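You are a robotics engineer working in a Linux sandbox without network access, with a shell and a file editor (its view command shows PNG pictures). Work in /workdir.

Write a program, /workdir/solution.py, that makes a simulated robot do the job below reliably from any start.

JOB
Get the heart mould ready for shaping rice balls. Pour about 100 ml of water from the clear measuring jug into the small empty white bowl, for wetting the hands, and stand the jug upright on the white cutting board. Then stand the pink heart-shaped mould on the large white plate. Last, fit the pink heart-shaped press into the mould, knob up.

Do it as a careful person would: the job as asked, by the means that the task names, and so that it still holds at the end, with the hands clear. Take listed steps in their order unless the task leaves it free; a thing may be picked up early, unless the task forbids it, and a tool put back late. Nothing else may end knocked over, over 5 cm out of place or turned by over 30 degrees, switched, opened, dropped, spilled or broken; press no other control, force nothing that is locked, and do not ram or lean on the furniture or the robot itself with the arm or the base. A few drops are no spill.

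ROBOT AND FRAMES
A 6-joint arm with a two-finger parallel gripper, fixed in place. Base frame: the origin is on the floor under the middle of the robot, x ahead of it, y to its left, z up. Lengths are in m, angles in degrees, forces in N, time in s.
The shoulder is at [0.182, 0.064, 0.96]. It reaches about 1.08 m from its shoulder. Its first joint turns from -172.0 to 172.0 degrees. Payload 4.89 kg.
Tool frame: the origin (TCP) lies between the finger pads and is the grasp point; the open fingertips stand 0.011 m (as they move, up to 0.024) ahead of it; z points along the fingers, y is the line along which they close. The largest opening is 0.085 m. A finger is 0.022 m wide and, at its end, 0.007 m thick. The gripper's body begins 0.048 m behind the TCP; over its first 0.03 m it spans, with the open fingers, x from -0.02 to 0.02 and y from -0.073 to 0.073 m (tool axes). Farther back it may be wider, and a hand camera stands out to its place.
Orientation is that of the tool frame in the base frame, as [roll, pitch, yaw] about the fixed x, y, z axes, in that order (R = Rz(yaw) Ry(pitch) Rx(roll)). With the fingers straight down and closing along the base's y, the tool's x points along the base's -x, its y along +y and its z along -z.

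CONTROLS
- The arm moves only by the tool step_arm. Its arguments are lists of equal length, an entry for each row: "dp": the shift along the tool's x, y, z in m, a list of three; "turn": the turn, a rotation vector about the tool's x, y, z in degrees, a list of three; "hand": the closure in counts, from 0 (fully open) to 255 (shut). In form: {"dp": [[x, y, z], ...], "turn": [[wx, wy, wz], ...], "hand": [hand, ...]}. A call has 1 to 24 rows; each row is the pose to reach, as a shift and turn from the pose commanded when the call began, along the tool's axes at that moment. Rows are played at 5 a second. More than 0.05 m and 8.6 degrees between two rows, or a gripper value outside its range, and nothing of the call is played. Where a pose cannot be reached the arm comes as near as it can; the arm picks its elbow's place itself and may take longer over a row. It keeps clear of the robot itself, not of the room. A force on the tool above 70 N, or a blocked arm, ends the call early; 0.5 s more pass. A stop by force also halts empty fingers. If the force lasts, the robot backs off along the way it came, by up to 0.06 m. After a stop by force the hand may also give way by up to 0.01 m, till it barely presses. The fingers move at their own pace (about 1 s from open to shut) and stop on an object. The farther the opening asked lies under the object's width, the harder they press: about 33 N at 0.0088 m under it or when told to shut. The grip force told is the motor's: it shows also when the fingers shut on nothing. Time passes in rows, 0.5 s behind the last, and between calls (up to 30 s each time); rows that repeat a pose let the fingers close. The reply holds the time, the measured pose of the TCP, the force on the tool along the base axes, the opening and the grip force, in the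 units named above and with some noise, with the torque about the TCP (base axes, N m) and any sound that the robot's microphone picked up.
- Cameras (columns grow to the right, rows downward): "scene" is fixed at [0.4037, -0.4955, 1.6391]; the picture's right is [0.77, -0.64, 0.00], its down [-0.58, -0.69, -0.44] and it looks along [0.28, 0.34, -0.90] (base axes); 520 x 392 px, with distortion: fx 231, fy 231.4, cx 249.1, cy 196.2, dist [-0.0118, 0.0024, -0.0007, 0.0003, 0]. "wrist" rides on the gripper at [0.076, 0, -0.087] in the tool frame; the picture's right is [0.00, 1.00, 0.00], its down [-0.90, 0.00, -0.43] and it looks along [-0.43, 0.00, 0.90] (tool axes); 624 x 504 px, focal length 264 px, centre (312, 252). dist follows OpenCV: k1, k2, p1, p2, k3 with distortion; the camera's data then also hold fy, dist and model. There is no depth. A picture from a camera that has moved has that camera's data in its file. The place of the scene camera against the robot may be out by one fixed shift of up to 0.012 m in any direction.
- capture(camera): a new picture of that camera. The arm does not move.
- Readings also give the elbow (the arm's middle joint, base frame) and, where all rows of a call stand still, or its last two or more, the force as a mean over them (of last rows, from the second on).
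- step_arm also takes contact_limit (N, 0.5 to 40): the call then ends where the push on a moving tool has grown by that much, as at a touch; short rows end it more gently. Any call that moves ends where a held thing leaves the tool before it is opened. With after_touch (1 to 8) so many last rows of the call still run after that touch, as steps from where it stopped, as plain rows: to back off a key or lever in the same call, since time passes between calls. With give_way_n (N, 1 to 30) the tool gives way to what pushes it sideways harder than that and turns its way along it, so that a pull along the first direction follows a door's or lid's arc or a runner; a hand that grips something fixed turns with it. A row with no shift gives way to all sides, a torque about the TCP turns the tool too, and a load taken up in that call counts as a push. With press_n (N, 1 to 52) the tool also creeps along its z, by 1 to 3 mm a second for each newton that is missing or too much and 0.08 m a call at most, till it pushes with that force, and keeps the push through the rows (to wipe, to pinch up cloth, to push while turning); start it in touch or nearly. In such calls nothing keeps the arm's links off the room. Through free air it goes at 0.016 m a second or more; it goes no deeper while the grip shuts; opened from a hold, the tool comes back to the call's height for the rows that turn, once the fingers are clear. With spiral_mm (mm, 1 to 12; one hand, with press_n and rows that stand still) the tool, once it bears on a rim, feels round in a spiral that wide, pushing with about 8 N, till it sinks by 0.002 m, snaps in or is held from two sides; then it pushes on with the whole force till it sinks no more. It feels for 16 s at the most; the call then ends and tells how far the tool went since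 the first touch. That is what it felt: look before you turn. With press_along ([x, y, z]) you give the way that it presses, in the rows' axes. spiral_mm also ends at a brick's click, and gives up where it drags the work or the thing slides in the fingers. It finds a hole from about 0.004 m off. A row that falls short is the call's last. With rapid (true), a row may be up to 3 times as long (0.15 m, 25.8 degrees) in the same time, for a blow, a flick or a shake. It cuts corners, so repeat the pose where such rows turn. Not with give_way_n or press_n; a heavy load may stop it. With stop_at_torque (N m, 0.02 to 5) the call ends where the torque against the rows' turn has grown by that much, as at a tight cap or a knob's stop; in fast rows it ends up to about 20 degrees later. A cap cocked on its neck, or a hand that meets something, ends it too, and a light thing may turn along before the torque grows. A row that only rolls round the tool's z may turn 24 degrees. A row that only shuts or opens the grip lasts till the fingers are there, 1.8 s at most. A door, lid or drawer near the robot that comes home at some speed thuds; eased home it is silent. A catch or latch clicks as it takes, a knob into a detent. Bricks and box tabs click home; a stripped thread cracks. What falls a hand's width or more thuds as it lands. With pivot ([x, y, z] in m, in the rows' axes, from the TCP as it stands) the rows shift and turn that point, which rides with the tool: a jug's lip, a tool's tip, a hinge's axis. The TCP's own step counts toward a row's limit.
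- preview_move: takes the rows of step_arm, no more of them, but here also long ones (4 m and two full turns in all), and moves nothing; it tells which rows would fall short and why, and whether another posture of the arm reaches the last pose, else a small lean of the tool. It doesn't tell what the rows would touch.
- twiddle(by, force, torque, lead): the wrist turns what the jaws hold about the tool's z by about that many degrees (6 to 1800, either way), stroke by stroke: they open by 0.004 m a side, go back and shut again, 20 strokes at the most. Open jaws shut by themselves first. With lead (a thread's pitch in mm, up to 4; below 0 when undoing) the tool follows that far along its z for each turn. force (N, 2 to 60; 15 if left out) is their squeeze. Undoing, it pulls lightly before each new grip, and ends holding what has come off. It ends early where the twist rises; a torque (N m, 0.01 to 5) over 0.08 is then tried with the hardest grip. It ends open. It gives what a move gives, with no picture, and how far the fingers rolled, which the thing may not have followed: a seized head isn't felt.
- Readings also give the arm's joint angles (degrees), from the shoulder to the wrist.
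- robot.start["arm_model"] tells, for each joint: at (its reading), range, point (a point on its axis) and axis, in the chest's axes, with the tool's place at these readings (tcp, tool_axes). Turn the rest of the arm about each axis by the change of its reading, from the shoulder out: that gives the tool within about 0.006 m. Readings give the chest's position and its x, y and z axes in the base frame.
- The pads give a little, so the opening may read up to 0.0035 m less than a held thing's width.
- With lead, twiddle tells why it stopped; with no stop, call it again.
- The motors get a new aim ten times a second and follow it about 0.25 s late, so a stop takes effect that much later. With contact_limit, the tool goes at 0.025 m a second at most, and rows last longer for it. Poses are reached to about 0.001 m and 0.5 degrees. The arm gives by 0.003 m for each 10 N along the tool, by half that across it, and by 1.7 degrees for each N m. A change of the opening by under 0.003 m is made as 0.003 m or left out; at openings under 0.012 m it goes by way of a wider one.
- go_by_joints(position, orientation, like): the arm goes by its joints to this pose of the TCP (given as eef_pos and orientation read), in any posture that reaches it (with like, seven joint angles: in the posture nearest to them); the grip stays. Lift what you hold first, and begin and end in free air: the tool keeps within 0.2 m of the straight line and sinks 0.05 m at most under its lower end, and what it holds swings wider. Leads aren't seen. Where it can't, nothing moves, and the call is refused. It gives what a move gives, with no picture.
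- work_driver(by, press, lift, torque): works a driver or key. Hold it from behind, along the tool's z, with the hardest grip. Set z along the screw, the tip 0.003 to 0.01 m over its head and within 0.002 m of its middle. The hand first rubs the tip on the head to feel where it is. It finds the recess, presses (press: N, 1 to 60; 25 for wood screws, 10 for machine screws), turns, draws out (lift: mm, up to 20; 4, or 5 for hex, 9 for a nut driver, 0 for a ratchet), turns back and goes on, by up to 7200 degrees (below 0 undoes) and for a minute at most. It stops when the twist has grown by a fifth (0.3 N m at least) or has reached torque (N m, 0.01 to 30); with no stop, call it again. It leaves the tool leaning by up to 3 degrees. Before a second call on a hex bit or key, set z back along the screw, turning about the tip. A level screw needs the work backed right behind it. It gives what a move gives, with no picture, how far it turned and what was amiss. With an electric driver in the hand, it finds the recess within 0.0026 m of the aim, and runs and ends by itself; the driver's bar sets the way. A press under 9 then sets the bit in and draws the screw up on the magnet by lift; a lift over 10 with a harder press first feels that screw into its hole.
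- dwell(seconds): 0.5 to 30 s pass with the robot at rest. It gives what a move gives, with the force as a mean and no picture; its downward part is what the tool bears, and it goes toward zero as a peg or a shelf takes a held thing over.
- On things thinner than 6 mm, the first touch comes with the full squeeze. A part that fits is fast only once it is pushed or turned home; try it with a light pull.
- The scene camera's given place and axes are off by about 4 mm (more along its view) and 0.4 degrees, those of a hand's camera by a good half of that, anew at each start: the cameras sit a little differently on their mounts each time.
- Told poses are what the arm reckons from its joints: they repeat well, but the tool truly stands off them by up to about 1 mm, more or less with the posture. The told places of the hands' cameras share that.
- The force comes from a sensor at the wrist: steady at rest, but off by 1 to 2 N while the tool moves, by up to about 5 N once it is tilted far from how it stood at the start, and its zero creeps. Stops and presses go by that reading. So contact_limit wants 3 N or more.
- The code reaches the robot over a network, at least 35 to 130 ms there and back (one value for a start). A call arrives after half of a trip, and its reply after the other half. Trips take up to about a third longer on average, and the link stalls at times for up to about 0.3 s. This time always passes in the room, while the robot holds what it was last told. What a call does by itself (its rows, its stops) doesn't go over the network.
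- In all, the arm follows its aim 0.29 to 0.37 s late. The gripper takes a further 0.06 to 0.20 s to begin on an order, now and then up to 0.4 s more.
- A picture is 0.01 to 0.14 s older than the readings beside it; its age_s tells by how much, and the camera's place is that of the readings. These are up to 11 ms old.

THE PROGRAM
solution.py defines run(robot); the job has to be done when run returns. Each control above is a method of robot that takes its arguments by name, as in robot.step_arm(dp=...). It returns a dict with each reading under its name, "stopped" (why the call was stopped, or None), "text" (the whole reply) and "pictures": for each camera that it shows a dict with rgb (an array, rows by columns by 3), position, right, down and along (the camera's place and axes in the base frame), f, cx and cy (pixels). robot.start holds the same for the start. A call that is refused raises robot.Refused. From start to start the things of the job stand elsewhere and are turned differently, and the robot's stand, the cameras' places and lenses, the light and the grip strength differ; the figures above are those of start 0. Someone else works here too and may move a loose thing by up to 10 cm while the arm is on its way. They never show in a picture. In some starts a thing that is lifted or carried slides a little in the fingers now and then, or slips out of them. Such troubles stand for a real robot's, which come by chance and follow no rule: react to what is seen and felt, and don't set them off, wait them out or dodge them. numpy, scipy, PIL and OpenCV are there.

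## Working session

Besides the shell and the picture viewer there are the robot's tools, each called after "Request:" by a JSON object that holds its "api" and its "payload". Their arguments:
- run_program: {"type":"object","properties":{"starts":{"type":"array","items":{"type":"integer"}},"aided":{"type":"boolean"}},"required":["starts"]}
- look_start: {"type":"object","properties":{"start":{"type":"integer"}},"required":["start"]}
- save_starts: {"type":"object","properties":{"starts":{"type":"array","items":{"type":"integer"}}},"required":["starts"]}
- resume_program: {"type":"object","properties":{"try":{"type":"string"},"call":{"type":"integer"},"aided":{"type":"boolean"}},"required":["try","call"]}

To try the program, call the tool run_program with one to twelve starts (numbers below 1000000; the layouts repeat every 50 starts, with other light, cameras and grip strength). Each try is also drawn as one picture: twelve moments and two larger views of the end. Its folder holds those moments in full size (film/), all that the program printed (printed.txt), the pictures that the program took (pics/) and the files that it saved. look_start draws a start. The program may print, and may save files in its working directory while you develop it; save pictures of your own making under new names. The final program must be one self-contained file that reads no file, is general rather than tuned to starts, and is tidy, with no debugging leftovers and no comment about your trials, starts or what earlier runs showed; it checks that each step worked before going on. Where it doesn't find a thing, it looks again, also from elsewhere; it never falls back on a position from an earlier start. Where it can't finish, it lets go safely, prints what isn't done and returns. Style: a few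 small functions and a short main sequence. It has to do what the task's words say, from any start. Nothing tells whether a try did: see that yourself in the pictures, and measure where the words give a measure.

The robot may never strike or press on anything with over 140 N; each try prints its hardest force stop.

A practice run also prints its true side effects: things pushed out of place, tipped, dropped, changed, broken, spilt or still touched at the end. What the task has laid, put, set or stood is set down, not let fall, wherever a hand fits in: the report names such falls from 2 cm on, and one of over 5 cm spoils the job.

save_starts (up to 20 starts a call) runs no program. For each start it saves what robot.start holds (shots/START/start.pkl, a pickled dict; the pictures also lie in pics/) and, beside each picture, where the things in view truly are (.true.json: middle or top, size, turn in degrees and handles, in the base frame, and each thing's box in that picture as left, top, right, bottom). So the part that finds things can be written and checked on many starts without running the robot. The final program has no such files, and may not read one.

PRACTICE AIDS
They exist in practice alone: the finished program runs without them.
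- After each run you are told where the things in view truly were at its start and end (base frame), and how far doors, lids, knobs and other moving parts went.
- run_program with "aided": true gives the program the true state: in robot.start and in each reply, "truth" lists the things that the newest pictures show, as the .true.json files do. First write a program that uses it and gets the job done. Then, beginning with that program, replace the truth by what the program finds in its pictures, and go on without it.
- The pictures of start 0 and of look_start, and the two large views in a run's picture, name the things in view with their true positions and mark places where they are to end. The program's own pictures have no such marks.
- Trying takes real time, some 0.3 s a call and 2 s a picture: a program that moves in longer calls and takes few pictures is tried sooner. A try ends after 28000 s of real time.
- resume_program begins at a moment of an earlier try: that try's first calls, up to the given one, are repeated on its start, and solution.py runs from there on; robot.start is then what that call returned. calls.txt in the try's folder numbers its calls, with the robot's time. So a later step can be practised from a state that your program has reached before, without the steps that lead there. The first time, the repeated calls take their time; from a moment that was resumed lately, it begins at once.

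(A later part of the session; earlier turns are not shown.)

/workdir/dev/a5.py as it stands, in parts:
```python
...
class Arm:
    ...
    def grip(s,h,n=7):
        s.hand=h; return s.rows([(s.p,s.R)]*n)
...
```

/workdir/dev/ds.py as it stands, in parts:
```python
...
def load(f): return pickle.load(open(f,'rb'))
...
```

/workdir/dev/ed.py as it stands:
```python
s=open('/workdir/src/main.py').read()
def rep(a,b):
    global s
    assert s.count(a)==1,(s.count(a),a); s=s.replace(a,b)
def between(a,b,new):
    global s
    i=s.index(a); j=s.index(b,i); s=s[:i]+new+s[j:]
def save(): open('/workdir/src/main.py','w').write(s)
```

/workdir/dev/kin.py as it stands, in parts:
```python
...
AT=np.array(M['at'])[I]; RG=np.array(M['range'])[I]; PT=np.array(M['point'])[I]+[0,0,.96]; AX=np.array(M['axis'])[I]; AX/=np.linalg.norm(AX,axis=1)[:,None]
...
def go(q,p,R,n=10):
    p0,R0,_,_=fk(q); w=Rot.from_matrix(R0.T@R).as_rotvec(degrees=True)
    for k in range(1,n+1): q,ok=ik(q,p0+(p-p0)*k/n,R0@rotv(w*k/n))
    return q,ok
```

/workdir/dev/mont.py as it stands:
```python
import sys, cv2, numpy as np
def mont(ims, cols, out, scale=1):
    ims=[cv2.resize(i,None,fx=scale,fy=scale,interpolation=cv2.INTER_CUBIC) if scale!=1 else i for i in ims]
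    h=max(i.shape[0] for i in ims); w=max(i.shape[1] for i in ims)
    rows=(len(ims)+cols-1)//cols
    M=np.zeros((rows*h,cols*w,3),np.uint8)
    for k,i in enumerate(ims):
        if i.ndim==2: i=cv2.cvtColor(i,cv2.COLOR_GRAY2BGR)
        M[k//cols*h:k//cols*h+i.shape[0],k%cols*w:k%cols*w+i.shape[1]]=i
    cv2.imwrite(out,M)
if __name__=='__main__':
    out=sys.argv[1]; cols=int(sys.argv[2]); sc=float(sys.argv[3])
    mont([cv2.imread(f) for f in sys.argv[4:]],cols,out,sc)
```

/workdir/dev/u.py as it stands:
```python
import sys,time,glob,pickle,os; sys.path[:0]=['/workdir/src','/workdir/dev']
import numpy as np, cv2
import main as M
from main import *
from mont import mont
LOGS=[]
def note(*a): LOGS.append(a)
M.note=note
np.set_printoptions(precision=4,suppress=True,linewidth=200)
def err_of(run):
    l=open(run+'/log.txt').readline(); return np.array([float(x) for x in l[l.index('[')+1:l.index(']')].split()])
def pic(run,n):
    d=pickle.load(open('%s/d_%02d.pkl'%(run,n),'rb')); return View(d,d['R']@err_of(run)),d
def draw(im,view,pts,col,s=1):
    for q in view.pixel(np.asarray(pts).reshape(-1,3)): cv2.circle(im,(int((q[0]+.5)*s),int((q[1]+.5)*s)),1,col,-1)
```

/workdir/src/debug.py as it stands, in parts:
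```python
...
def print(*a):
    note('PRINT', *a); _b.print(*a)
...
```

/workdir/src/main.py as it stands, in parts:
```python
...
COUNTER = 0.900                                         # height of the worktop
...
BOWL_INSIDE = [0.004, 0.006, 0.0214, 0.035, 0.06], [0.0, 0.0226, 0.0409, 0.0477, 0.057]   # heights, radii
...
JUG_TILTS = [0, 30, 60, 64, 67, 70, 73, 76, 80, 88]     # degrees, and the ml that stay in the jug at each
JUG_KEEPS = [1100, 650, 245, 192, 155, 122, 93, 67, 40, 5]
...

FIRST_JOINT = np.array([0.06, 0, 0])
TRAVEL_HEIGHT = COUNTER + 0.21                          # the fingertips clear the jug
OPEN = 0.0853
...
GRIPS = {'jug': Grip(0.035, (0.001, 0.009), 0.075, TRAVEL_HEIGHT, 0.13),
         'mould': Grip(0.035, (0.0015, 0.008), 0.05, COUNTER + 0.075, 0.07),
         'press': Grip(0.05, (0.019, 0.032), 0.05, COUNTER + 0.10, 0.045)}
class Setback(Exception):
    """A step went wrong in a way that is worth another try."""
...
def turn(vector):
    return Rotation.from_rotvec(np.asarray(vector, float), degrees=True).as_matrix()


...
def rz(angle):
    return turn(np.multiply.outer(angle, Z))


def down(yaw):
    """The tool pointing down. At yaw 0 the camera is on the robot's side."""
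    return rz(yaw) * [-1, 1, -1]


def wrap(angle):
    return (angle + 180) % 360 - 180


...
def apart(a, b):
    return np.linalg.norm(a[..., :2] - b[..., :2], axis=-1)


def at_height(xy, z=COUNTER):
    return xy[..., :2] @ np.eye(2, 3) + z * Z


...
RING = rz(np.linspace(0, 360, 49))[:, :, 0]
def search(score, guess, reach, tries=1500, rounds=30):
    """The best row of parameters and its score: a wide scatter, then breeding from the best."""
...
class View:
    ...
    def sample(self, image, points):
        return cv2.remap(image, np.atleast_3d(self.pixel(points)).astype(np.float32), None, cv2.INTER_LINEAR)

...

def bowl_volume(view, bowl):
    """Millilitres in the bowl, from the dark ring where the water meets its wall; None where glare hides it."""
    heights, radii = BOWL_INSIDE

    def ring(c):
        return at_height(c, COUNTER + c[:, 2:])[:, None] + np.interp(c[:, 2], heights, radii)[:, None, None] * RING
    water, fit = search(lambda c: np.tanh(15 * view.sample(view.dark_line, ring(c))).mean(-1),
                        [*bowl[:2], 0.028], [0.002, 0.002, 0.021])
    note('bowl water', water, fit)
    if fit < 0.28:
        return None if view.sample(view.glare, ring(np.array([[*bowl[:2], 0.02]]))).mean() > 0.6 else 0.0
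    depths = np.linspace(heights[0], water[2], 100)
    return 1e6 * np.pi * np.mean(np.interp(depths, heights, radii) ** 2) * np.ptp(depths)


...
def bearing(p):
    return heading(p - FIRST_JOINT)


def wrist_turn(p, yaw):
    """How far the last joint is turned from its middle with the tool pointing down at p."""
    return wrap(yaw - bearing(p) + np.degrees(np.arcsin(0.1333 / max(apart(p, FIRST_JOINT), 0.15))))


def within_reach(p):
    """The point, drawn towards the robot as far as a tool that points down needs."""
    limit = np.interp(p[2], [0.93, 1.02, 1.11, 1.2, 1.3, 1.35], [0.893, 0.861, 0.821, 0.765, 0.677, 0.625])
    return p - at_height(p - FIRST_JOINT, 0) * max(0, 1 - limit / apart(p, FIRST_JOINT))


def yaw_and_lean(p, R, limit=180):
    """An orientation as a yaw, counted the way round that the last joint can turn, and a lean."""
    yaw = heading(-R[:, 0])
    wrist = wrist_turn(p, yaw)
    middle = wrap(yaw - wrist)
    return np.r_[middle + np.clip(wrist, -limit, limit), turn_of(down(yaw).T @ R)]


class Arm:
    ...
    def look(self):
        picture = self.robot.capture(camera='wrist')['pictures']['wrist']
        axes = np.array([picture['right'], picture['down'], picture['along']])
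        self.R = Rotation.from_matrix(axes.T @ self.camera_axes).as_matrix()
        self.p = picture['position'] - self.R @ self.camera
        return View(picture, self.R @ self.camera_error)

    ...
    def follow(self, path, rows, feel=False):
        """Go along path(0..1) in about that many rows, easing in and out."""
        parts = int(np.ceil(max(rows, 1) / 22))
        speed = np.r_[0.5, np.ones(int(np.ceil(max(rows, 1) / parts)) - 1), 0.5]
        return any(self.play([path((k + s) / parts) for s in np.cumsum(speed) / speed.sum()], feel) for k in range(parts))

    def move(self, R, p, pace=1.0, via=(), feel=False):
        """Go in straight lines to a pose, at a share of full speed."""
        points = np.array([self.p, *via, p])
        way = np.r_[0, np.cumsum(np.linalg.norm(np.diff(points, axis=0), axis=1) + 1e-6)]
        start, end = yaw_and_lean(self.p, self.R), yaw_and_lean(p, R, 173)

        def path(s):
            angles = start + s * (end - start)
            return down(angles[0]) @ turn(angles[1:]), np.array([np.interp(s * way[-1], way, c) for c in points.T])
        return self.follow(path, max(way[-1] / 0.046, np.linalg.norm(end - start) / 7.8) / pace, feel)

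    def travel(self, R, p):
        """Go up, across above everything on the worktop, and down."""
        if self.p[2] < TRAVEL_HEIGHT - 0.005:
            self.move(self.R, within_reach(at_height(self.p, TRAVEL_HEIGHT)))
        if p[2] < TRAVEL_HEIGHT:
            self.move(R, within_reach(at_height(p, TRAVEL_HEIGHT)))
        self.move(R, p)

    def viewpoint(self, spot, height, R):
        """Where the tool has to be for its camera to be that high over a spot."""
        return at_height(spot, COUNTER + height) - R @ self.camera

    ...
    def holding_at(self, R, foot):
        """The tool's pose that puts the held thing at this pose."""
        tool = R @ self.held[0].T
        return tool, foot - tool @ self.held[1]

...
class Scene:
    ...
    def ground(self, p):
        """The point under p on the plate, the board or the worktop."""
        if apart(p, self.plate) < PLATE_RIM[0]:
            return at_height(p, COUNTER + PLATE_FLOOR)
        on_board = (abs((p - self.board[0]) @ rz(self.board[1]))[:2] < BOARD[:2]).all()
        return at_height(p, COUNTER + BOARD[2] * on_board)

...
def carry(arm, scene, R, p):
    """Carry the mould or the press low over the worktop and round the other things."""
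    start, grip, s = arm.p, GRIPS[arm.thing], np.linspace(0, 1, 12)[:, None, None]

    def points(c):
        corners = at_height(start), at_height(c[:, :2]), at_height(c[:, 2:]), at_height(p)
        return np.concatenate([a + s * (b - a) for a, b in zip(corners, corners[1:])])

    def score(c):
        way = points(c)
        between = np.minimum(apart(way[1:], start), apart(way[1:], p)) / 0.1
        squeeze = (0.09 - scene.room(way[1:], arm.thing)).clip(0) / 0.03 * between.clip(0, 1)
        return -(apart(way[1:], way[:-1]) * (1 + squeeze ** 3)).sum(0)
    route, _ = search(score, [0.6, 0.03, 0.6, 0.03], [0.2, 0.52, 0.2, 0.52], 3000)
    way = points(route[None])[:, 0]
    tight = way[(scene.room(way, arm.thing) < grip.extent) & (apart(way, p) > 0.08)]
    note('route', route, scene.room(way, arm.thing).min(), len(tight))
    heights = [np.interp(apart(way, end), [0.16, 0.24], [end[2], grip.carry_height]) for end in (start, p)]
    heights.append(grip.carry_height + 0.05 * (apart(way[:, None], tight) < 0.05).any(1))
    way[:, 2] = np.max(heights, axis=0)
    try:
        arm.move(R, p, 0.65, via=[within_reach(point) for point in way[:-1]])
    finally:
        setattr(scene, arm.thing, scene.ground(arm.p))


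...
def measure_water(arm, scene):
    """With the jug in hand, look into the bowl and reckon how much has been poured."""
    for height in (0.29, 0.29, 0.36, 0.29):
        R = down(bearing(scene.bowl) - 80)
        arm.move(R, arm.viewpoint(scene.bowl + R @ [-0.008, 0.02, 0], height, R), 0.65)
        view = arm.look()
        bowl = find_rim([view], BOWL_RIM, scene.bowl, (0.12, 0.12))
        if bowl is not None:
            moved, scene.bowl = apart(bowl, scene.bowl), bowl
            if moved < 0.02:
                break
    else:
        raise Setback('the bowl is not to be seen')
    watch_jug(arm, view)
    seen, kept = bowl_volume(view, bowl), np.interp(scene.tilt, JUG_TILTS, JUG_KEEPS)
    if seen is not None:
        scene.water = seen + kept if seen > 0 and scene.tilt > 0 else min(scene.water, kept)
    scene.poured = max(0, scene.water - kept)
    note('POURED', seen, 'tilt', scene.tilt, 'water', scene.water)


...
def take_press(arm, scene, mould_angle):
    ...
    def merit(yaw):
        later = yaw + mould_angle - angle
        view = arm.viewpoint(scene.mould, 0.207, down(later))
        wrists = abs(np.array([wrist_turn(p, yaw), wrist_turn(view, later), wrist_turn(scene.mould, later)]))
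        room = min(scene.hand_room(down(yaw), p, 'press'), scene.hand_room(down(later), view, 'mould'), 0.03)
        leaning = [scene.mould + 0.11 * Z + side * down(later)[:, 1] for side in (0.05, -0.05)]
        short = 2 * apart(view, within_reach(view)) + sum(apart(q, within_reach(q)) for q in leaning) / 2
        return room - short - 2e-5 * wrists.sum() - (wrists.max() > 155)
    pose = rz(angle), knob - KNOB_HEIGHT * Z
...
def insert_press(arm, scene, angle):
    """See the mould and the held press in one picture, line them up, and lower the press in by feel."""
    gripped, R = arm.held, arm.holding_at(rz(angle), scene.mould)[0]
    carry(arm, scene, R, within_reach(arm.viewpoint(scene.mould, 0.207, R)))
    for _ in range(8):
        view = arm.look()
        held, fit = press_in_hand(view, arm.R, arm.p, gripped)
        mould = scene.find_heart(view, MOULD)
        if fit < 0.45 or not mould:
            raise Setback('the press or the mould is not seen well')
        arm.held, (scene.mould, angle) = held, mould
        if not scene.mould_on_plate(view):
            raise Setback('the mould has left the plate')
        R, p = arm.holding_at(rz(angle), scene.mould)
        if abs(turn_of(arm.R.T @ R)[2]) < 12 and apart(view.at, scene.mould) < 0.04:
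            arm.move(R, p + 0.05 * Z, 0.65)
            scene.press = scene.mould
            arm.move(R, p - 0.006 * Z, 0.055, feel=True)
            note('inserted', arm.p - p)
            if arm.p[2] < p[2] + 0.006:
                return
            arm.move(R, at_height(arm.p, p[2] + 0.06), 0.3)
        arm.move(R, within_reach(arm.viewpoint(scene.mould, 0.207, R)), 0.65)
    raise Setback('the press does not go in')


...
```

View /tmp/a.png

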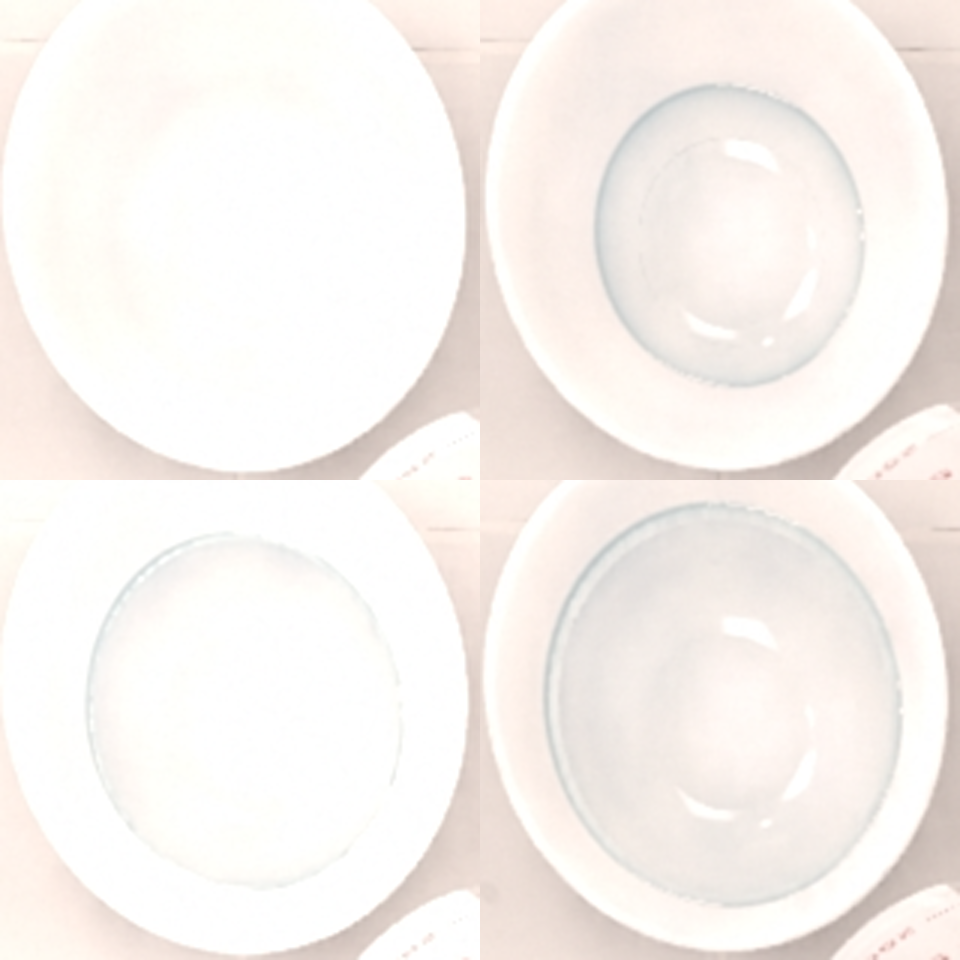

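```bash
cd /workdir && export OMP_NUM_THREADS=1 && cat > dev/t2.py <<'E'
from u import *
import re
for run in sorted(glob.glob('runs/01[6-9]_start*')):
    out=[]
    for l in open(run+'/log.txt'):
        m=re.search(r' p(\d+) bowl water \[(.*)\] (.*)',l)
        if not m: continue
        n=int(m[1]); w=np.array(m[2].split(),float)
        v,d=pic(run,n)
        heights,radii=BOWL_INSIDE
        def ring(c): return at_height(c, COUNTER + c[:, 2:])[:, None] + np.interp(c[:, 2], heights, radii)[:, None, None] * RING
        gl=v.sample(v.glare, ring(np.array([[*w[:2],0.025]]))).mean()
        r=[]
        for g in (15,50):
            c,f=search(lambda c: np.tanh(g * v.sample(v.dark_line, ring(c))).mean(-1),[*w[:2],0.028],[0.002,0.002,0.021])
            r.append('%.1f/%.2f'%(c[2]*1000,f))
        out.append('[m%d g%.1f %s]'%(np.median(d['rgb'][:250]),gl,' '.join(r)))
    print(run[5:],' '.join(out))
E
python dev/t2.py; python - <<'E'
import pickle,numpy as np
print([int(np.median(pickle.load(open('/workdir/runs/019_start1/d_%02d.pkl'%n,'rb'))['rgb'][:250])) for n in range(35)])
print([int(np.median(pickle.load(open('/workdir/runs/019_start9/d_%02d.pkl'%n,'rb'))['rgb'][:250])) for n in range(26)])
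E
```

```text
016_start0 [m199 g0.0 7.0/0.08 7.0/0.25] [m169 g0.0 9.3/0.43 9.5/0.71] [m196 g0.0 23.3/0.57 22.8/0.95] [m172 g0.0 29.6/0.44 29.5/0.87]
016_start14 [m191 g0.0 22.5/0.04 22.6/0.14] [m190 g0.0 20.7/0.57 20.5/0.96] [m190 g0.0 34.7/0.45 34.6/0.87]
016_start4 [m184 g0.0 7.0/0.11 7.0/0.32] [m180 g0.0 18.8/0.62 18.6/0.97] [m191 g0.0 30.0/0.52 29.8/0.93]
016_start9 [m245 g0.8 39.6/0.03 39.6/0.09] [m241 g0.0 22.6/0.62 22.2/0.96] [m234 g0.0 31.7/0.54 31.3/0.90]
017_start10 [m188 g0.0 7.0/0.08 7.0/0.24] [m187 g0.0 19.7/0.68 19.6/0.98] [m190 g0.0 28.1/0.54 28.1/0.92] [m210 g0.0 31.6/0.54 31.4/0.88]
017_start11 [m193 g0.0 7.0/0.11 7.0/0.31] [m215 g0.0 20.8/0.66 20.6/0.98] [m197 g0.0 27.9/0.51 27.9/0.93] [m193 g0.0 32.2/0.52 32.0/0.89]
017_start14 [m191 g0.0 7.0/0.09 7.0/0.26] [m201 g0.0 21.0/0.56 20.8/0.96] [m216 g0.0 29.7/0.41 29.4/0.85]
017_start18 [m211 g0.0 7.0/0.10 7.0/0.30] [m205 g0.0 17.7/0.58 17.6/0.96] [m203 g0.0 30.6/0.48 30.3/0.90]
017_start2 [m198 g0.0 7.0/0.10 7.0/0.30] [m210 g0.0 17.8/0.61 17.6/0.96] [m209 g0.0 30.3/0.43 30.0/0.88]
017_start26 [m247 g1.0 40.3/0.01 40.3/0.03] [m235 g0.6 14.8/0.51 14.6/0.92] [m237 g0.0 30.1/0.42 29.8/0.87]
017_start3 [m213 g0.0 7.0/0.11 7.0/0.32] [m208 g0.0 21.2/0.61 20.9/0.96] [m201 g0.0 30.8/0.49 30.5/0.90]
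017_start5 [m180 g0.0 7.0/0.11 7.0/0.31] [m196 g0.0 24.2/0.61 23.8/0.97]
017_start55 [m186 g0.0 7.0/0.12 7.0/0.33] [m200 g0.0 20.8/0.65 20.6/0.98] [m183 g0.0 29.1/0.50 28.9/0.91]
017_start57 [m190 g0.0 7.0/0.09 7.0/0.26] [m194 g0.0 16.7/0.55 16.5/0.93] [m181 g0.0 30.9/0.43 30.6/0.82]
017_start7 [m212 g0.0 7.0/0.09 7.0/0.28] [m209 g0.0 15.4/0.60 15.2/0.96] [m205 g0.0 29.8/0.49 29.6/0.91]
017_start8 [m227 g0.0 7.0/0.13 7.0/0.36] [m214 g0.0 20.2/0.70 19.9/0.98] [m244 g0.0 30.0/0.47 29.7/0.89]
018_start11 [m193 g0.0 7.0/0.12 7.0/0.33] [m185 g0.0 21.0/0.67 20.7/0.98] [m194 g0.0 30.3/0.55 29.9/0.92]
018_start18 [m208 g0.0 7.0/0.10 7.0/0.30] [m203 g0.0 9.9/0.52 9.9/0.87] [m222 g0.0 21.2/0.63 21.1/0.98] [m221 g0.0 30.7/0.46 30.4/0.85]
018_start5 [m178 g0.0 7.0/0.11 7.0/0.31] [m189 g0.0 23.2/0.63 22.8/0.97] [m183 g0.0 27.7/0.48 27.3/0.89] [m195 g0.0 30.7/0.47 30.4/0.86]
018_start55 [m170 g0.0 7.0/0.13 7.0/0.34] [m188 g0.0 19.6/0.63 19.4/0.96] [m191 g0.0 30.0/0.53 29.6/0.89]
019_start1 [m253 g0.6 31.3/0.01 31.4/0.02] [m238 g0.0 20.4/0.61 20.4/0.96] [m254 g0.2 29.9/0.23 29.8/0.52] [m236 g0.0 38.9/0.56 38.5/0.93]
019_start12 [m194 g0.0 7.0/0.08 7.0/0.24] [m193 g0.0 21.3/0.54 21.1/0.94] [m188 g0.0 30.6/0.36 30.2/0.77]
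019_start13 [m200 g0.0 7.0/0.09 7.0/0.26] [m166 g0.0 23.2/0.59 22.9/0.97] [m174 g0.0 29.1/0.41 29.0/0.84]
019_start16 [m222 g0.0 7.0/0.09 7.0/0.24] [m196 g0.0 25.6/0.56 25.5/0.96] [m215 g0.0 31.0/0.43 30.8/0.80]
019_start18 [m208 g0.0 7.0/0.10 7.0/0.29] [m203 g0.0 11.9/0.61 11.9/0.97] [m222 g0.0 20.2/0.58 20.0/0.95] [m221 g0.0 29.5/0.43 29.2/0.85]
019_start20 [m227 g0.2 7.0/0.05 7.0/0.15] [m217 g0.0 11.1/0.66 11.1/0.96] [m230 g0.0 21.7/0.70 21.2/0.98] [m206 g0.0 27.8/0.55 27.6/0.93] [m213 g0.0 31.3/0.58 30.8/0.87]
019_start27 [m207 g0.0 7.0/0.10 7.0/0.30] [m216 g0.0 23.5/0.54 23.0/0.93] [m227 g0.0 30.3/0.41 30.1/0.83]
019_start28 [m199 g0.0 7.0/0.09 7.0/0.27] [m206 g0.0 19.4/0.52 19.3/0.93] [m189 g0.0 30.3/0.36 29.9/0.78]
019_start5 [m178 g0.0 7.0/0.10 7.0/0.28] [m189 g0.0 21.3/0.62 21.1/0.96] [m183 g0.0 30.0/0.48 29.6/0.86]
019_start6 [m200 g0.0 7.0/0.06 7.0/0.19] [m198 g0.0 26.8/0.45 26.6/0.91] [m180 g0.0 30.9/0.45 30.8/0.88]
019_start61 [m222 g0.0 7.0/0.07 7.0/0.21] [m215 g0.0 21.2/0.64 21.0/0.96] [m205 g0.0 30.6/0.48 30.2/0.85]
019_start9 [m242 g0.7 20.5/0.03 20.5/0.11] [m229 g0.0 22.1/0.68 21.9/0.99] [m248 g0.0 29.4/0.35 29.2/0.79]
[228, 244, 221, 230, 222, 212, 253, 209, 236, 218, 238, 225, 234, 214, 254, 213, 219, 208, 236, 254, 250, 248, 236, 222, 232, 241, 224, 247, 253, 242, 240, 229, 236, 226, 229]
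[253, 240, 230, 225, 240, 216, 242, 201, 252, 226, 229, 202, 231, 235, 248, 252, 254, 255, 235, 254, 244, 249, 244, 249, 244, 253]
```

```bash
cd /workdir && for s in 18 28; do sed -n '/STEP fit_press/,$p' runs/019_start$s/log.txt | cut -c1-220; echo; done
```

```text
 141.8 c76 p25 STEP fit_press
 143.5 c78 p26 best [ 0.8257 -0.3532  0.906 ] 21.529 1.000
 143.5 c78 p26 mould floor 0.003
 143.5 c78 p26 rim 0.100 [ 0.8215 -0.3558] 0.975
 149.8 c80 p27 best [0.5942 0.4765 0.9   ] -151.607 0.998
 154.0 c83 p28 in place 0.999
 157.0 c85 p29 in place 0.858
 159.1 c86 p29 gap 0.026
 160.6 c87 p29 route [0.5959 0.3522 0.6303 0.0461] 0.036 0
 170.2 c90 p30 press held [-12.2397  -0.2819   1.3416  -0.215    0.0783  -1.8664] 0.927
 170.2 c90 p30 best [ 0.8249 -0.3517  0.906 ] 21.393 0.999
 170.2 c90 p30 rim 0.100 [ 0.822  -0.3545] 0.672
 179.4 c93 p30   stopped stopped in row 12: the force on the tool changed b [0.8247, -0.3539, 0.9653] [1.4, -0.7, 1.1] 0.026
 179.4 c93 p30 inserted [-0.0001  0.0002  0.0004]
 184.7 c96 p30   ! out of reach, approached as far as the arm can: row 2 (row 2: joint 3 at its end (1 is at the shoulder); short by 0.037 m and 0.0 degrees)
 184.7 c96 p30 PRINT fit_press: the arm fell short
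 189.0 c99 p30   ! out of reach, approached as far as the arm can: row 3 (row 3: joint 3 at its end (1 is at the shoulder); short by 0.011 m and 0.0 degrees)
 189.0 c99 p30 PRINT letting go: the arm fell short
 193.5 c102 p30   ! out of reach, approached as far as the arm can: row 4 (row 4: joint 3 at its end (1 is at the shoulder); short by 0.021 m and 0.0 degrees)
 193.5 c102 p30 PRINT letting go: the arm fell short
 197.6 c105 p30 STEP fit_press
 198.7 c106 p30   ! out of reach, approached as far as the arm can: row 2 (row 2: joint 3 at its end (1 is at the shoulder); short by 0.01 m and 8.0 degrees)
 198.7 c106 p30 PRINT fit_press: the arm fell short
 202.8 c109 p30 STEP fit_press
 203.9 c110 p30   ! out of reach, approached as far as the arm can: row 2 (row 2: joint 3 at its end (1 is at the shoulder); short by 0.01 m and 7.0 degrees)
 203.9 c110 p30 PRINT fit_press: the arm fell short
 208.0 c113 p30 STEP fit_press
 209.2 c114 p30   ! out of reach, approached as far as the arm can: row 2 (row 2: joint 3 at its end (1 is at the shoulder); short by 0.005 m and 3.0 degrees)
 209.2 c114 p30 PRINT fit_press: the arm fell short
 213.3 c117 p30 STEP fit_press
 214.6 c118 p30   ! out of reach, approached as far as the arm can: row 3 (row 3: joint 3 at its end (1 is at the shoulder); short by 0.005 m and 3.0 degrees)
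 214.6 c118 p30 PRINT fit_press: the arm fell short
 218.7 c121 p30 STEP fit_press
 220.8 c123 p31 best [ 0.8245 -0.3567  0.906 ] 22.064 1.000
 220.8 c123 p31 mould floor 0.219
 220.8 c123 p31 knob [-0.0005  0.0025] 1.263
 220.8 c123 p31 PRINT Done, with about 98 ml in the bowl.

 145.4 c78 p24 STEP fit_press
 147.2 c80 p25 best [ 0.7943 -0.3645  0.906 ] -73.020 1.000
 147.2 c80 p25 mould floor 0.002
 147.2 c80 p25 rim 0.100 [ 0.7936 -0.3654] 0.975
 153.2 c82 p26 best [0.5304 0.425  0.9   ] -139.169 0.999
 158.1 c85 p27 in place -0.033
 158.1 c85 p27 PRINT fit_press: it has moved, or something is in the way
 163.2 c88 p27 STEP fit_press
 169.2 c91 p28 best [ 0.7942 -0.3645  0.906 ] -72.971 1.000
 169.2 c91 p28 mould floor 0.006
 169.2 c91 p28 rim 0.100 [ 0.7944 -0.3648] 0.956
 175.2 c93 p29 best [0.511  0.5135 0.9   ] -152.054 0.954
 177.2 c95 p30 best [0.5112 0.5137 0.9   ] -151.718 0.999
 180.9 c98 p31 in place 0.907
 183.8 c100 p32 in place 0.822
 185.8 c101 p32 gap 0.026
 187.3 c102 p32 route [ 0.4716 -0.0228  0.5073 -0.098 ] 0.035 0
 195.9 c105 p33 press held [ 4.3656  0.7863 -1.0524 -0.6025  0.0053  0.6262] 0.840
 195.9 c105 p33 best [ 0.7931 -0.3637  0.906 ] -72.845 1.000
 195.9 c105 p33 rim 0.100 [ 0.7923 -0.3653] 0.705
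 201.3 c107 p33   stopped stopped in row 10: the force on the tool changed b [0.7951, -0.3629, 0.9993] [0.1, 0.6, 0.8] 0.026
 201.3 c107 p33 inserted [0.0008 0.0015 0.0317]
 204.2 c110 p34 press held [ 8.4358 -0.7846 -1.5506  0.655  -0.0057 -0.5646] 0.873
 204.2 c110 p34 best [ 0.793  -0.3637  0.906 ] -73.173 1.000
 204.2 c110 p34 rim 0.100 [ 0.7915 -0.364 ] 0.714
 213.4 c113 p34   stopped stopped in row 13: the force on the tool changed b [0.7948, -0.3629, 0.9654] [-0.1, 0.2, 0.6] 0.026
 213.4 c113 p34 inserted [-0.     -0.0003 -0.0009]
 218.2 c116 p34   ! out of reach, approached as far as the arm can: row 2 (row 2: joint 3 at its end (1 is at the shoulder); short by 0.024 m and 0.0 degrees)
 218.2 c116 p34 PRINT fit_press: the arm fell short
 222.2 c119 p34   ! out of reach, approached as far as the arm can: row 2 (row 2: joint 3 at its end (1 is at the shoulder); short by 0.011 m and 0.0 degrees)
 222.2 c119 p34 PRINT letting go: the arm fell short
 226.1 c122 p34   ! out of reach, approached as far as the arm can: row 2 (row 2: joint 3 at its end (1 is at the shoulder); short by 0.01 m and 0.0 degrees)
 226.1 c122 p34 PRINT letting go: the arm fell short
 230.0 c125 p34   ! out of reach, approached as far as the arm can: row 2 (row 2: joint 3 at its end (1 is at the shoulder); short by 0.01 m and 0.0 degrees)
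 230.0 c125 p34 PRINT letting go: the arm fell short
 230.0 c125 p34 STEP fit_press
 231.4 c126 p34   ! out of reach, approached as far as the arm can: row 3 (row 3: joint 3 at its end (1 is at the shoulder); short by 0.003 m and 4.0 degrees)
 231.4 c126 p34 PRINT fit_press: the arm fell short
 235.3 c129 p34 STEP fit_press
 242.7 c132 p35 best [ 0.7945 -0.3662  0.906 ] -74.024 1.000
 242.7 c132 p35 mould floor 0.224
 242.7 c132 p35 knob [0.0001 0.0002] 1.262
 242.7 c132 p35 PRINT Done, with about 103 ml in the bowl.
```

```bash
cd /workdir && cat dev/kin.py; python - <<'E'
import pickle,glob,numpy as np
for f in sorted(glob.glob('/workdir/shots/*/start.pkl'))[:4]:
    d=pickle.load(open(f,'rb')); 
    print(f, d['eef_pos'], d.get('chest position',None), [k for k in d][:20])
    print(d['arm_model'])
E
```

```text
import numpy as np, pickle
from scipy.spatial.transform import Rotation as Rot
M=pickle.load(open('/workdir/shots/0/start.pkl','rb'))['arm_model']
I=[0,1,3,4,5,6]
AT=np.array(M['at'])[I]; RG=np.array(M['range'])[I]; PT=np.array(M['point'])[I]+[0,0,.96]; AX=np.array(M['axis'])[I]; AX/=np.linalg.norm(AX,axis=1)[:,None]
def rotv(v): return Rot.from_rotvec(np.asarray(v,float), degrees=True).as_matrix()
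def Rz(a): return rotv([0,0,a])
DOWN=np.diag([-1.,1,-1])
def fk(q):
    R=np.eye(3); t=np.zeros(3); ps=[]; ax=[]
    for a,p,d in zip(AX,PT,q-AT):
        ps.append(R@p+t); ax.append(R@a); Q=rotv(a*d); t=t+R@(p-Q@p); R=R@Q
    return R@(np.array(M['tcp'])+[0,0,.96])+t, R@np.array(M['tool_axes']).T, np.array(ps), np.array(ax)
def ik(q,p,R):
    q=q.copy()
    for i in range(30):
        pp,RR,ps,ax=fk(q); e=np.r_[p-pp,Rot.from_matrix(R@RR.T).as_rotvec()]
        if np.linalg.norm(e)<2e-4: return q,True
        J=np.c_[np.cross(ax,pp-ps),ax].T
        d=J.T@np.linalg.solve(J@J.T+1e-5*np.eye(6),e); d*=min(1,0.3/np.abs(d).max()); q+=np.degrees(d)
    return q,False
def go(q,p,R,n=10):
    p0,R0,_,_=fk(q); w=Rot.from_matrix(R0.T@R).as_rotvec(degrees=True)
    for k in range(1,n+1): q,ok=ik(q,p0+(p-p0)*k/n,R0@rotv(w*k/n))
    return q,ok
/workdir/shots/0/start.pkl [0.3234, -0.2147, 1.2843] [-0.0001, -0.0001, 0.96] ['stopped', 'text', 't', 'eef_pos', 'orientation', 'wrist_force', 'ft_torque', 'finger_gap', 'grasp_force', 'joint angles', 'elbow', 'chest position', 'chest axes', 'pictures', 'arm_model']
{'at': [-62.36, -19.62, 0.0, 84.55, 64.9, 90.04, -62.3], 'range': [[-170.0, 170.0], [-95.0, 112.0], [0.0, 0.0], [2.0, 164.0], [-66.0, 273.0], [-170.0, 170.0], [-175.0, 175.0]], 'point': [[0.06, 0.0, 0.0], [0.1823, 0.064, 0.0], [0.1823, 0.064, 0.0], [0.0, 0.1297, 0.4003], [0.1647, -0.1849, 0.5664], [0.2772, -0.1259, 0.5664], [0.3235, -0.2145, 0.4664]], 'axis': [[0.0, 0.0, 1.0], [0.8859, 0.4639, 0.0], [0.0, 0.0, 0.0], [0.8859, 0.4639, 0.0], [-0.8859, -0.4639, 0.0], [-0.4639, 0.8859, 0.0004], [-0.0008, 0.0001, -1.0]], 'slides': [False, False, False, False, False, False, False], 'tcp': [0.3234, -0.2145, 0.3243], 'tool_axes': [[-1.0, 0.0011, 0.0008], [0.0011, 1.0, 0.0001], [-0.0008, 0.0001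, -1.0]]}
/workdir/shots/1/start.pkl [0.3161, 0.2248, 1.289] [-0.0001, 0.0002, 0.9598] ['stopped', 'text', 't', 'eef_pos', 'orientation', 'wrist_force', 'ft_torque', 'finger_gap', 'grasp_force', 'joint angles', 'elbow', 'chest position', 'chest axes', 'pictures', 'arm_model']
{'at': [18.17, -19.24, 0.0, 83.59, 64.4, 90.05, 18.14], 'range': [[-170.0, 170.0], [-95.0, 112.0], [0.0, 0.0], [2.0, 164.0], [-66.0, 273.0], [-170.0, 170.0], [-175.0, 175.0]], 'point': [[0.06, 0.0, 0.0], [0.017, 0.1311, 0.0], [0.017, 0.1311, 0.0], [-0.0752, -0.037, 0.4013], [0.2605, 0.0732, 0.571], [0.2209, 0.1938, 0.571], [0.316, 0.225, 0.4711]], 'axis': [[0.0, 0.0, 1.0], [-0.3118, 0.9501, 0.0], [0.0, 0.0, 0.0], [-0.3118, 0.9501, 0.0], [0.3118, -0.9501, 0.0], [-0.9501, -0.3118, -0.001], [0.0012, -0.0004, -1.0]], 'slides': [False, False, False, False, False, False, False], 'tcp': [0.3162, 0.2249, 0.329], 'tool_axes': [[-1.0, -0.0005, -0.0012], [-0.0005, 1.0, -0.0004], [0.0012, -0.0004, -1.0]]}
/workdir/shots/10/start.pkl [0.4264, 0.207, 1.2031] [0.0001, 0.0001, 0.9601] ['stopped', 'text', 't', 'eef_pos', 'orientation', 'wrist_force', 'ft_torque', 'finger_gap', 'grasp_force', 'joint angles', 'elbow', 'chest position', 'chest axes', 'pictures', 'arm_model']
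{'at': [10.84, -11.76, 0.0, 91.58, 79.73, 89.88, 10.86], 'range': [[-170.0, 170.0], [-95.0, 112.0], [0.0, 0.0], [2.0, 164.0], [-66.0, 273.0], [-170.0, 170.0], [-175.0, 175.0]], 'point': [[0.06, 0.0, 0.0], [0.0341, 0.1355, 0.0], [0.0341, 0.1355, 0.0], [-0.0264, -0.0094, 0.4161], [0.3526, 0.0631, 0.4853], [0.3287, 0.1879, 0.4853], [0.4267, 0.2069, 0.3852]], 'axis': [[0.0, 0.0, 1.0], [-0.188, 0.9822, 0.0], [0.0, 0.0, 0.0], [-0.188, 0.9822, 0.0], [0.188, -0.9822, 0.0], [-0.9822, -0.188, 0.0016], [-0.002, 0.0017, -1.0]], 'slides': [False, False, False, False, False, False, False], 'tcp': [0.4265, 0.2071, 0.2431], 'tool_axes': [[-1.0, 0.0003, 0.002], [0.0003, 1.0, 0.0017], [-0.002, 0.0017, -1.0]]}
/workdir/shots/11/start.pkl [0.4797, -0.1179, 1.2757] [0.0001, -0.0, 0.96] ['stopped', 'text', 't', 'eef_pos', 'orientation', 'wrist_force', 'ft_torque', 'finger_gap', 'grasp_force', 'joint angles', 'elbow', 'chest position', 'chest axes', 'pictures', 'arm_model']
{'at': [-33.59, -7.17, 0.0, 76.88, 69.75, 89.95, -33.57], 'range': [[-170.0, 170.0], [-95.0, 112.0], [0.0, 0.0], [2.0, 164.0], [-66.0, 273.0], [-170.0, 170.0], [-175.0, 175.0]], 'point': [[0.06, 0.0, 0.0], [0.1363, 0.115, 0.0], [0.1363, 0.115, 0.0], [0.0197, 0.0352, 0.4217], [0.326, -0.1682, 0.5576], [0.3962, -0.0624, 0.5576], [0.4796, -0.1177, 0.4577]], 'axis': [[0.0, 0.0, 1.0], [0.5532, 0.833, 0.0], [0.0, 0.0, 0.0], [0.5532, 0.833, 0.0], [-0.5532, -0.833, 0.0], [-0.833, 0.5532, -0.0007], [0.0011, 0.0004, -1.0]], 'slides': [False, False, False, False, False, False, False], 'tcp': [0.4798, -0.1177, 0.3157], 'tool_axes': [[-1.0, 0.0003, -0.0011], [0.0003, 1.0, 0.0004], [0.0011, 0.0004, -1.0]]}
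```

```bash
cd /workdir && export OMP_NUM_THREADS=1 && cp src/main.py src/main_019.py && grep -n "within_reach\|FIRST_JOINT" src/main.py && cat > dev/e1.py <<'E'
import sys; sys.path.insert(0,'dev')
from ed import *
rep("FIRST_JOINT = np.array([0.06, 0, 0])\n", """FIRST_JOINT = np.array([0.06, 0, 0.96])
ARM_LENGTH, WRIST_OFFSET, WRIST_LINK, HAND_LENGTH = 0.81, 0.1333, 0.1, 0.242
""")
rep("np.arcsin(0.1333 / max(", "np.arcsin(WRIST_OFFSET / max(")
between("def within_reach(p):", "def yaw_and_lean", '''def within_reach(p, R=down(0)):
    """The point, drawn towards the robot as far as a tool with this orientation needs."""
    wrist = p - HAND_LENGTH * R[:, 2] - FIRST_JOINT
    outward = at_height(wrist, 0) / np.hypot(*wrist[:2])
    lean = outward @ R[:, 2]
    ahead = np.sqrt(max(0, ARM_LENGTH ** 2 - (wrist[2] - WRIST_LINK * lean) ** 2)) + WRIST_LINK * np.sqrt(1 - lean ** 2)
    return p - outward * max(0, outward @ wrist - np.hypot(ahead, WRIST_OFFSET))


def out_of_reach(p, R):
    return apart(p, within_reach(p, R))


''')
rep('''        """Go in straight lines to a pose, at a share of full speed."""
''','''        """Go in straight lines to a pose, or as near as the arm reaches, at a share of full speed."""
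''')
rep('''            return down(angles[0]) @ turn(angles[1:]), np.array([np.interp(s * way[-1], way, c) for c in points.T])
        return self.follow(path, max(way[-1] / 0.046, np.linalg.norm(end - start) / 7.8) / pace, feel)
''','''            tool, point = down(angles[0]) @ turn(angles[1:]), np.array([np.interp(s * way[-1], way, c) for c in points.T])
            return tool, point if feel else within_reach(point, tool)
        samples = np.array([path(s)[1] for s in np.linspace(0, 1, 41)])
        length = 40 * np.linalg.norm(np.diff(samples, axis=0), axis=1).max()
        return self.follow(path, max(length / 0.045, np.linalg.norm(end - start) / 7.8) / pace, feel)
''')
save()
E
python dev/e1.py && cat > dev/t3.py <<'E'
from u import *
from kin import go,fk,AT
rng=np.random.default_rng(0); bad=0
for k in range(200):
    R=turn(np.r_[rng.uniform(-25,25,2),0])@down(rng.uniform(-100,100)); b=rng.uniform(-40,40)
    p=rz(b)@[1.0,0,0]+[0,0,rng.uniform(0.93,1.3)]
    q=within_reach(p,R); q=within_reach(q,R)
    o=at_height(q-FIRST_JOINT,0); o/=np.linalg.norm(o)
    j,ok=go(AT.copy(),q-0.2*o,R,15); j,ok=go(j,q,R,10); j2,ok2=go(j,q+0.02*o,R,4)
    if not ok or ok2 or j[2]<6: bad+=1; print(ok,ok2,j)
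    if k<5: print(j[2], out_of_reach(within_reach(p,R),R))
print(bad)
E
python dev/t3.py
```

```text
29:FIRST_JOINT = np.array([0.06, 0, 0])
401:    return heading(p - FIRST_JOINT)
406:    return wrap(yaw - bearing(p) + np.degrees(np.arcsin(0.1333 / max(apart(p, FIRST_JOINT), 0.15))))
409:def within_reach(p):
412:    return p - at_height(p - FIRST_JOINT, 0) * max(0, 1 - limit / apart(p, FIRST_JOINT))
478:            self.move(self.R, within_reach(at_height(self.p, TRAVEL_HEIGHT)))
480:            self.move(R, within_reach(at_height(p, TRAVEL_HEIGHT)))
490:            if apart(within_reach(p), p) == 0:
492:        self.travel(R, within_reach(p))
507:        self.move(self.R, within_reach(self.p + 0.075 * Z), 0.5)
514:        arm.travel(down(0) @ turn(-8 * Y), within_reach(np.array([x, y, COUNTER + 0.42 - 0.6 * (x - 0.47)])))
611:    arm.travel(R, within_reach(p + grip.approach * Z))
620:    arm.move(R, within_reach(at_height(p, grip.carry_height)), 0.3)
653:        arm.move(R, p, 0.65, via=[within_reach(point) for point in way[:-1]])
660:    arm.move(R, within_reach(p + 0.04 * Z), 0.5)
676:            arm.move(R, within_reach(at_height(arm.p, p[2] + 0.1)), 0.5)
680:            arm.move(arm.R, within_reach(at_height(arm.p, GRIPS[arm.thing].carry_height + 0.025)), 0.5)
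687:        arm.move(arm.R, within_reach(arm.p + 0.075 * Z * (arm.p[2] < TRAVEL_HEIGHT)), 0.5)
798:    arm.move(R, within_reach(at_height(scene.board[0] - [0.02, 0.05, 0], COUNTER + 0.26)), 0.65)
803:        arm.move(arm.R, within_reach(arm.p + shift))
831:    carry(arm, scene, R, within_reach(at_height(scene.plate + 0.02 * R[:, 0], COUNTER + 0.085)))
833:    scene.mould = scene.ground(within_reach(scene.plate + 0.15 * Z))
848:        if scene.hand_room(R, p, 'press') > 0.005 and apart(p - 0.2 * R[:, 2], FIRST_JOINT) < 0.8:
879:        short = 2 * apart(view, within_reach(view)) + sum(apart(q, within_reach(q)) for q in leaning) / 2
888:    carry(arm, scene, R, within_reach(arm.viewpoint(scene.mould, 0.207, R)))
907:        arm.move(R, within_reach(arm.viewpoint(scene.mould, 0.207, R)), 0.65)
12.293936828593008 1.2412670766236366e-16
6.58519835762268 1.1102230246251565e-16
9.821653696936075 1.5700924586837752e-16
18.046712552215528 0.0
18.11268349538477 0.0
False False [ 12.6725  53.2636 -15.5746  18.2672  64.468  105.3017]
True False [-53.6237  48.4714   4.8421  47.1679  62.7354  30.1714]
False False [22.5998 45.6535  3.6675 42.0894 61.2248 35.9215]
True True [  3.4537  56.9844  37.3259 113.7367  70.2718 -11.1296]
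False False [ -10.659    44.015     1.8186   30.2923   69.7212 -109.5577]
True True [-34.3964  56.589   42.7696 124.8759  89.6846 -44.5365]
True True [-17.5028  59.0236  33.9391 107.5645  61.4136 -70.0248]
True True [ 12.4337  55.2072  38.0162 116.9174  79.373  -67.8417]
True True [ -31.9809   54.7263   35.0635  114.4706   83.4869 -116.538 ]
True True [  3.3713  57.043   40.5041 122.2352  99.1784   4.8477]
10
```

```bash
cd /workdir && export OMP_NUM_THREADS=1 && cat > dev/e2.py <<'E'
import sys; sys.path.insert(0,'dev')
from ed import *
between("def wrist_turn(p, yaw):", "def out_of_reach", '''def arm_heading(wrist):
    return bearing(wrist) - np.degrees(np.arcsin(WRIST_OFFSET / max(apart(wrist, FIRST_JOINT), 0.15)))


def wrist_turn(p, yaw):
    """How far the last joint is turned from its middle with the tool pointing down at p."""
    return wrap(yaw - arm_heading(p))


def within_reach(p, R):
    """The point, drawn towards the robot as far as a tool with this orientation needs."""
    wrist = p - HAND_LENGTH * R[:, 2]
    plane = rz(arm_heading(wrist))
    lean = np.arctan2(plane[:, 0] @ R[:, 2], -R[2, 2])
    ahead, _, up = (wrist - FIRST_JOINT) @ plane - WRIST_LINK * np.array([np.cos(lean), 0, np.sin(lean)])
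    return p - plane[:, 0] * max(0, ahead - np.sqrt(max(0, ARM_LENGTH ** 2 - up ** 2)))


''')
rep("self.move(self.R, within_reach(at_height(self.p, TRAVEL_HEIGHT)))","self.move(self.R, at_height(self.p, TRAVEL_HEIGHT))")
rep("self.move(R, within_reach(at_height(p, TRAVEL_HEIGHT)))","self.move(R, at_height(p, TRAVEL_HEIGHT))")
rep("if apart(within_reach(p), p) == 0:","if not out_of_reach(p, R):")
rep("self.travel(R, within_reach(p))","self.travel(R, within_reach(p, R))")
rep("self.move(self.R, within_reach(self.p + 0.075 * Z), 0.5)","self.move(self.R, self.p + 0.075 * Z, 0.5)")
rep("within_reach(np.array([x, y, COUNTER + 0.42 - 0.6 * (x - 0.47)])))","np.array([x, y, COUNTER + 0.42 - 0.6 * (x - 0.47)]))")
rep("arm.travel(R, within_reach(p + grip.approach * Z))","arm.travel(R, p + grip.approach * Z)")
rep("arm.move(R, within_reach(at_height(p, grip.carry_height)), 0.3)","arm.move(R, at_height(p, grip.carry_height), 0.3)")
rep("via=[within_reach(point) for point in way[:-1]])","via=way[:-1])")
rep("arm.move(R, within_reach(p + 0.04 * Z), 0.5)","arm.move(R, p + 0.04 * Z, 0.5)")
rep("arm.move(R, within_reach(at_height(arm.p, p[2] + 0.1)), 0.5)","arm.move(R, at_height(arm.p, p[2] + 0.1), 0.5)")
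rep("arm.move(arm.R, within_reach(at_height(arm.p, GRIPS[arm.thing].carry_height + 0.025)), 0.5)","arm.move(arm.R, at_height(arm.p, GRIPS[arm.thing].carry_height + 0.025), 0.5)")
rep("arm.move(arm.R, within_reach(arm.p + 0.075 * Z * (arm.p[2] < TRAVEL_HEIGHT)), 0.5)","arm.move(arm.R, arm.p + 0.075 * Z * (arm.p[2] < TRAVEL_HEIGHT), 0.5)")
rep("arm.move(R, within_reach(at_height(scene.board[0] - [0.02, 0.05, 0], COUNTER + 0.26)), 0.65)","arm.move(R, at_height(scene.board[0] - [0.02, 0.05, 0], COUNTER + 0.26), 0.65)")
rep("arm.move(arm.R, within_reach(arm.p + shift))","arm.move(arm.R, arm.p + shift)")
rep("carry(arm, scene, R, within_reach(at_height(scene.plate + 0.02 * R[:, 0], COUNTER + 0.085)))","carry(arm, scene, R, at_height(scene.plate + 0.02 * R[:, 0], COUNTER + 0.085))")
rep("scene.ground(within_reach(scene.plate + 0.15 * Z))","scene.ground(within_reach(scene.plate + 0.15 * Z, R))")
rep("apart(p - 0.2 * R[:, 2], FIRST_JOINT) < 0.8:","not out_of_reach(p + 0.05 * Z, R):")
rep('''        leaning = [scene.mould + 0.11 * Z + side * down(later)[:, 1] for side in (0.05, -0.05)]
        short = 2 * apart(view, within_reach(view)) + sum(apart(q, within_reach(q)) for q in leaning) / 2
''','''        leaning = [out_of_reach(scene.mould + 0.11 * Z, down(later) @ turn(lean * X)) for lean in (12, -12)]
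        short = 2 * out_of_reach(view, down(later)) + np.mean(leaning)
''')
rep("carry(arm, scene, R, within_reach(arm.viewpoint(scene.mould, 0.207, R)))","carry(arm, scene, R, arm.viewpoint(scene.mould, 0.207, R))")
rep("        arm.move(R, within_reach(arm.viewpoint(scene.mould, 0.207, R)), 0.65)","        arm.move(R, arm.viewpoint(scene.mould, 0.207, R), 0.65)")
rep('''        R, p = arm.holding_at(rz(angle), scene.mould)
''','''        R, p = arm.holding_at(rz(angle), scene.mould)
        if out_of_reach(p + 0.035 * Z, R) > 0.004:
            raise Setback('the press has turned too far in the fingers')
''')
rep('''    start, grip, s = arm.p, GRIPS[arm.thing], np.linspace(0, 1, 12)[:, None, None]
''','''    start, p, grip, s = arm.p, within_reach(p, R), GRIPS[arm.thing], np.linspace(0, 1, 12)[:, None, None]
''')
# water
between("def bowl_volume(view, bowl):","    depths = np.linspace", '''def bowl_volume(views, bowl):
    """Millilitres in the bowl, from the dark ring where the water meets its wall; None where glare hides it."""
    heights, radii = BOWL_INSIDE

    def ring(c):
        return at_height(c, COUNTER + c[:, 2:])[:, None] + np.interp(c[:, 2], heights, radii)[:, None, None] * RING

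    def score(c):
        return np.max([np.tanh(30 * v.sample(v.dark_line, ring(c))).mean(-1) for v in views], axis=0)
    water, fit = search(score, [*bowl[:2], 0.029], [0.002, 0.002, 0.02])
    note('bowl water', water, fit)
    if fit < 0.33:
        glare = min(v.sample(v.glare, ring(np.array([[*bowl[:2], 0.02]]))).mean() for v in views)
        return None if glare > 0.3 else 0
''')
between("    seen, kept = bowl_volume(view, bowl)","    scene.poured = max(0", '''    seen = bowl_volume([view, arm.look(), arm.look()], bowl) if scene.tilt else 0
    kept = np.interp(scene.tilt, JUG_TILTS, JUG_KEEPS)
    if seen:
        scene.water = seen + kept
    elif seen == 0 and scene.poured == 0:
        scene.water = min(scene.water, kept)
''')
save()
E
python dev/e2.py && sed -i 's/q=within_reach(p,R); q=within_reach(q,R)/q=within_reach(p,R)/' dev/t3.py && python dev/t3.py; cat > dev/t2.py <<'E'
from u import *
import re
F=[]
for run in sorted(glob.glob('runs/01[6-9]_start*')):
    for l in open(run+'/log.txt'):
        m=re.search(r' p(\d+) bowl water \[(.*)\] (.*)',l)
        if not m: continue
        n=int(m[1]); w=np.array(m[2].split(),float)
        v,d=pic(run,n); r=bowl_volume([v],w); F.append((float(m[3]),LOGS[-1][2],r if r is not None else -1,w[2]*1000,LOGS[-1][1][2]*1000))
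F=np.array(F); F=F[np.argsort(F[:,1])]
print(F[25:42])
E
python dev/t2.py
```

```text
15.074616521336676 0.0
15.254496190149302 0.0
15.082122905864251 0.0
15.141485207270733 0.0
15.137835057106624 0.0
True True [  3.4537  56.9844  37.3259 113.7367  70.2718 -11.1296]
True True [-34.3964  56.589   42.7696 124.8759  89.6846 -44.5365]
True True [-17.5028  59.0236  33.9391 107.5645  61.4136 -70.0248]
True True [ 12.4337  55.2072  38.0162 116.9174  79.373  -67.8417]
True True [ -31.9809   54.7263   35.0635  114.4706   83.4869 -116.538 ]
True True [  3.3713  57.043   40.5041 122.2352  99.1784   4.8477]
6
[[  0.085    0.1138   0.       7.      22.7956]
 [  0.084    0.1153   0.       7.      44.2254]
 [  0.111    0.1183   0.       7.      21.3048]
 [  0.111    0.1219   0.       7.      46.3562]
 [  0.112    0.1345   0.       7.      44.1587]
 [  0.102    0.1355   0.       7.      44.3251]
 [  0.091    0.1493   0.       7.      21.4087]
 [  0.228    0.3899 100.6319  29.9     29.9233]
 [  0.358    0.5984 103.9709  30.5     30.4426]
 [  0.36     0.603  101.775   30.2     30.1016]
 [  0.355    0.6061  96.5122  29.4     29.2735]
 [  0.428    0.6285   7.427    9.3      9.3474]
 [  0.41     0.6652 102.8261  30.3     30.2653]
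 [  0.428    0.6676 106.8523  30.9     30.8857]
 [  0.433    0.6689 105.3664  30.8     30.6579]
 [  0.408    0.6697  95.3385  29.1     29.0866]
 [  0.407    0.6724  98.3026  29.7     29.5572]]
```

```bash
cd /workdir && sed -i 's/    if fit < 0.33:/    if fit < 0.3:/' src/main.py && ls runs | sed 's/_start.*//' | sort | uniq -c | tr '\n' ' '; echo; grep -H "" runs/0*/printed.txt | grep -i "slip\|left the\|lost" | cut -c1-150 | head -50
```

```text
      1 002       1 004       1 005       1 006       1 007       4 008      12 009       4 010      10 011       1 012       1 013       1 014       1 015       4 016      12 017       4 018      12 019 
runs/016_start9/printed.txt:pour_water: what was held slipped
runs/016_start9/printed.txt:fit_press: what was held slipped
runs/017_start5/printed.txt:pour_water: what was held slipped
runs/017_start55/printed.txt:pour_water: what was held slipped
runs/017_start55/printed.txt:pour_water: what was held slipped
runs/019_start28/printed.txt:pour_water: what was held slipped
```

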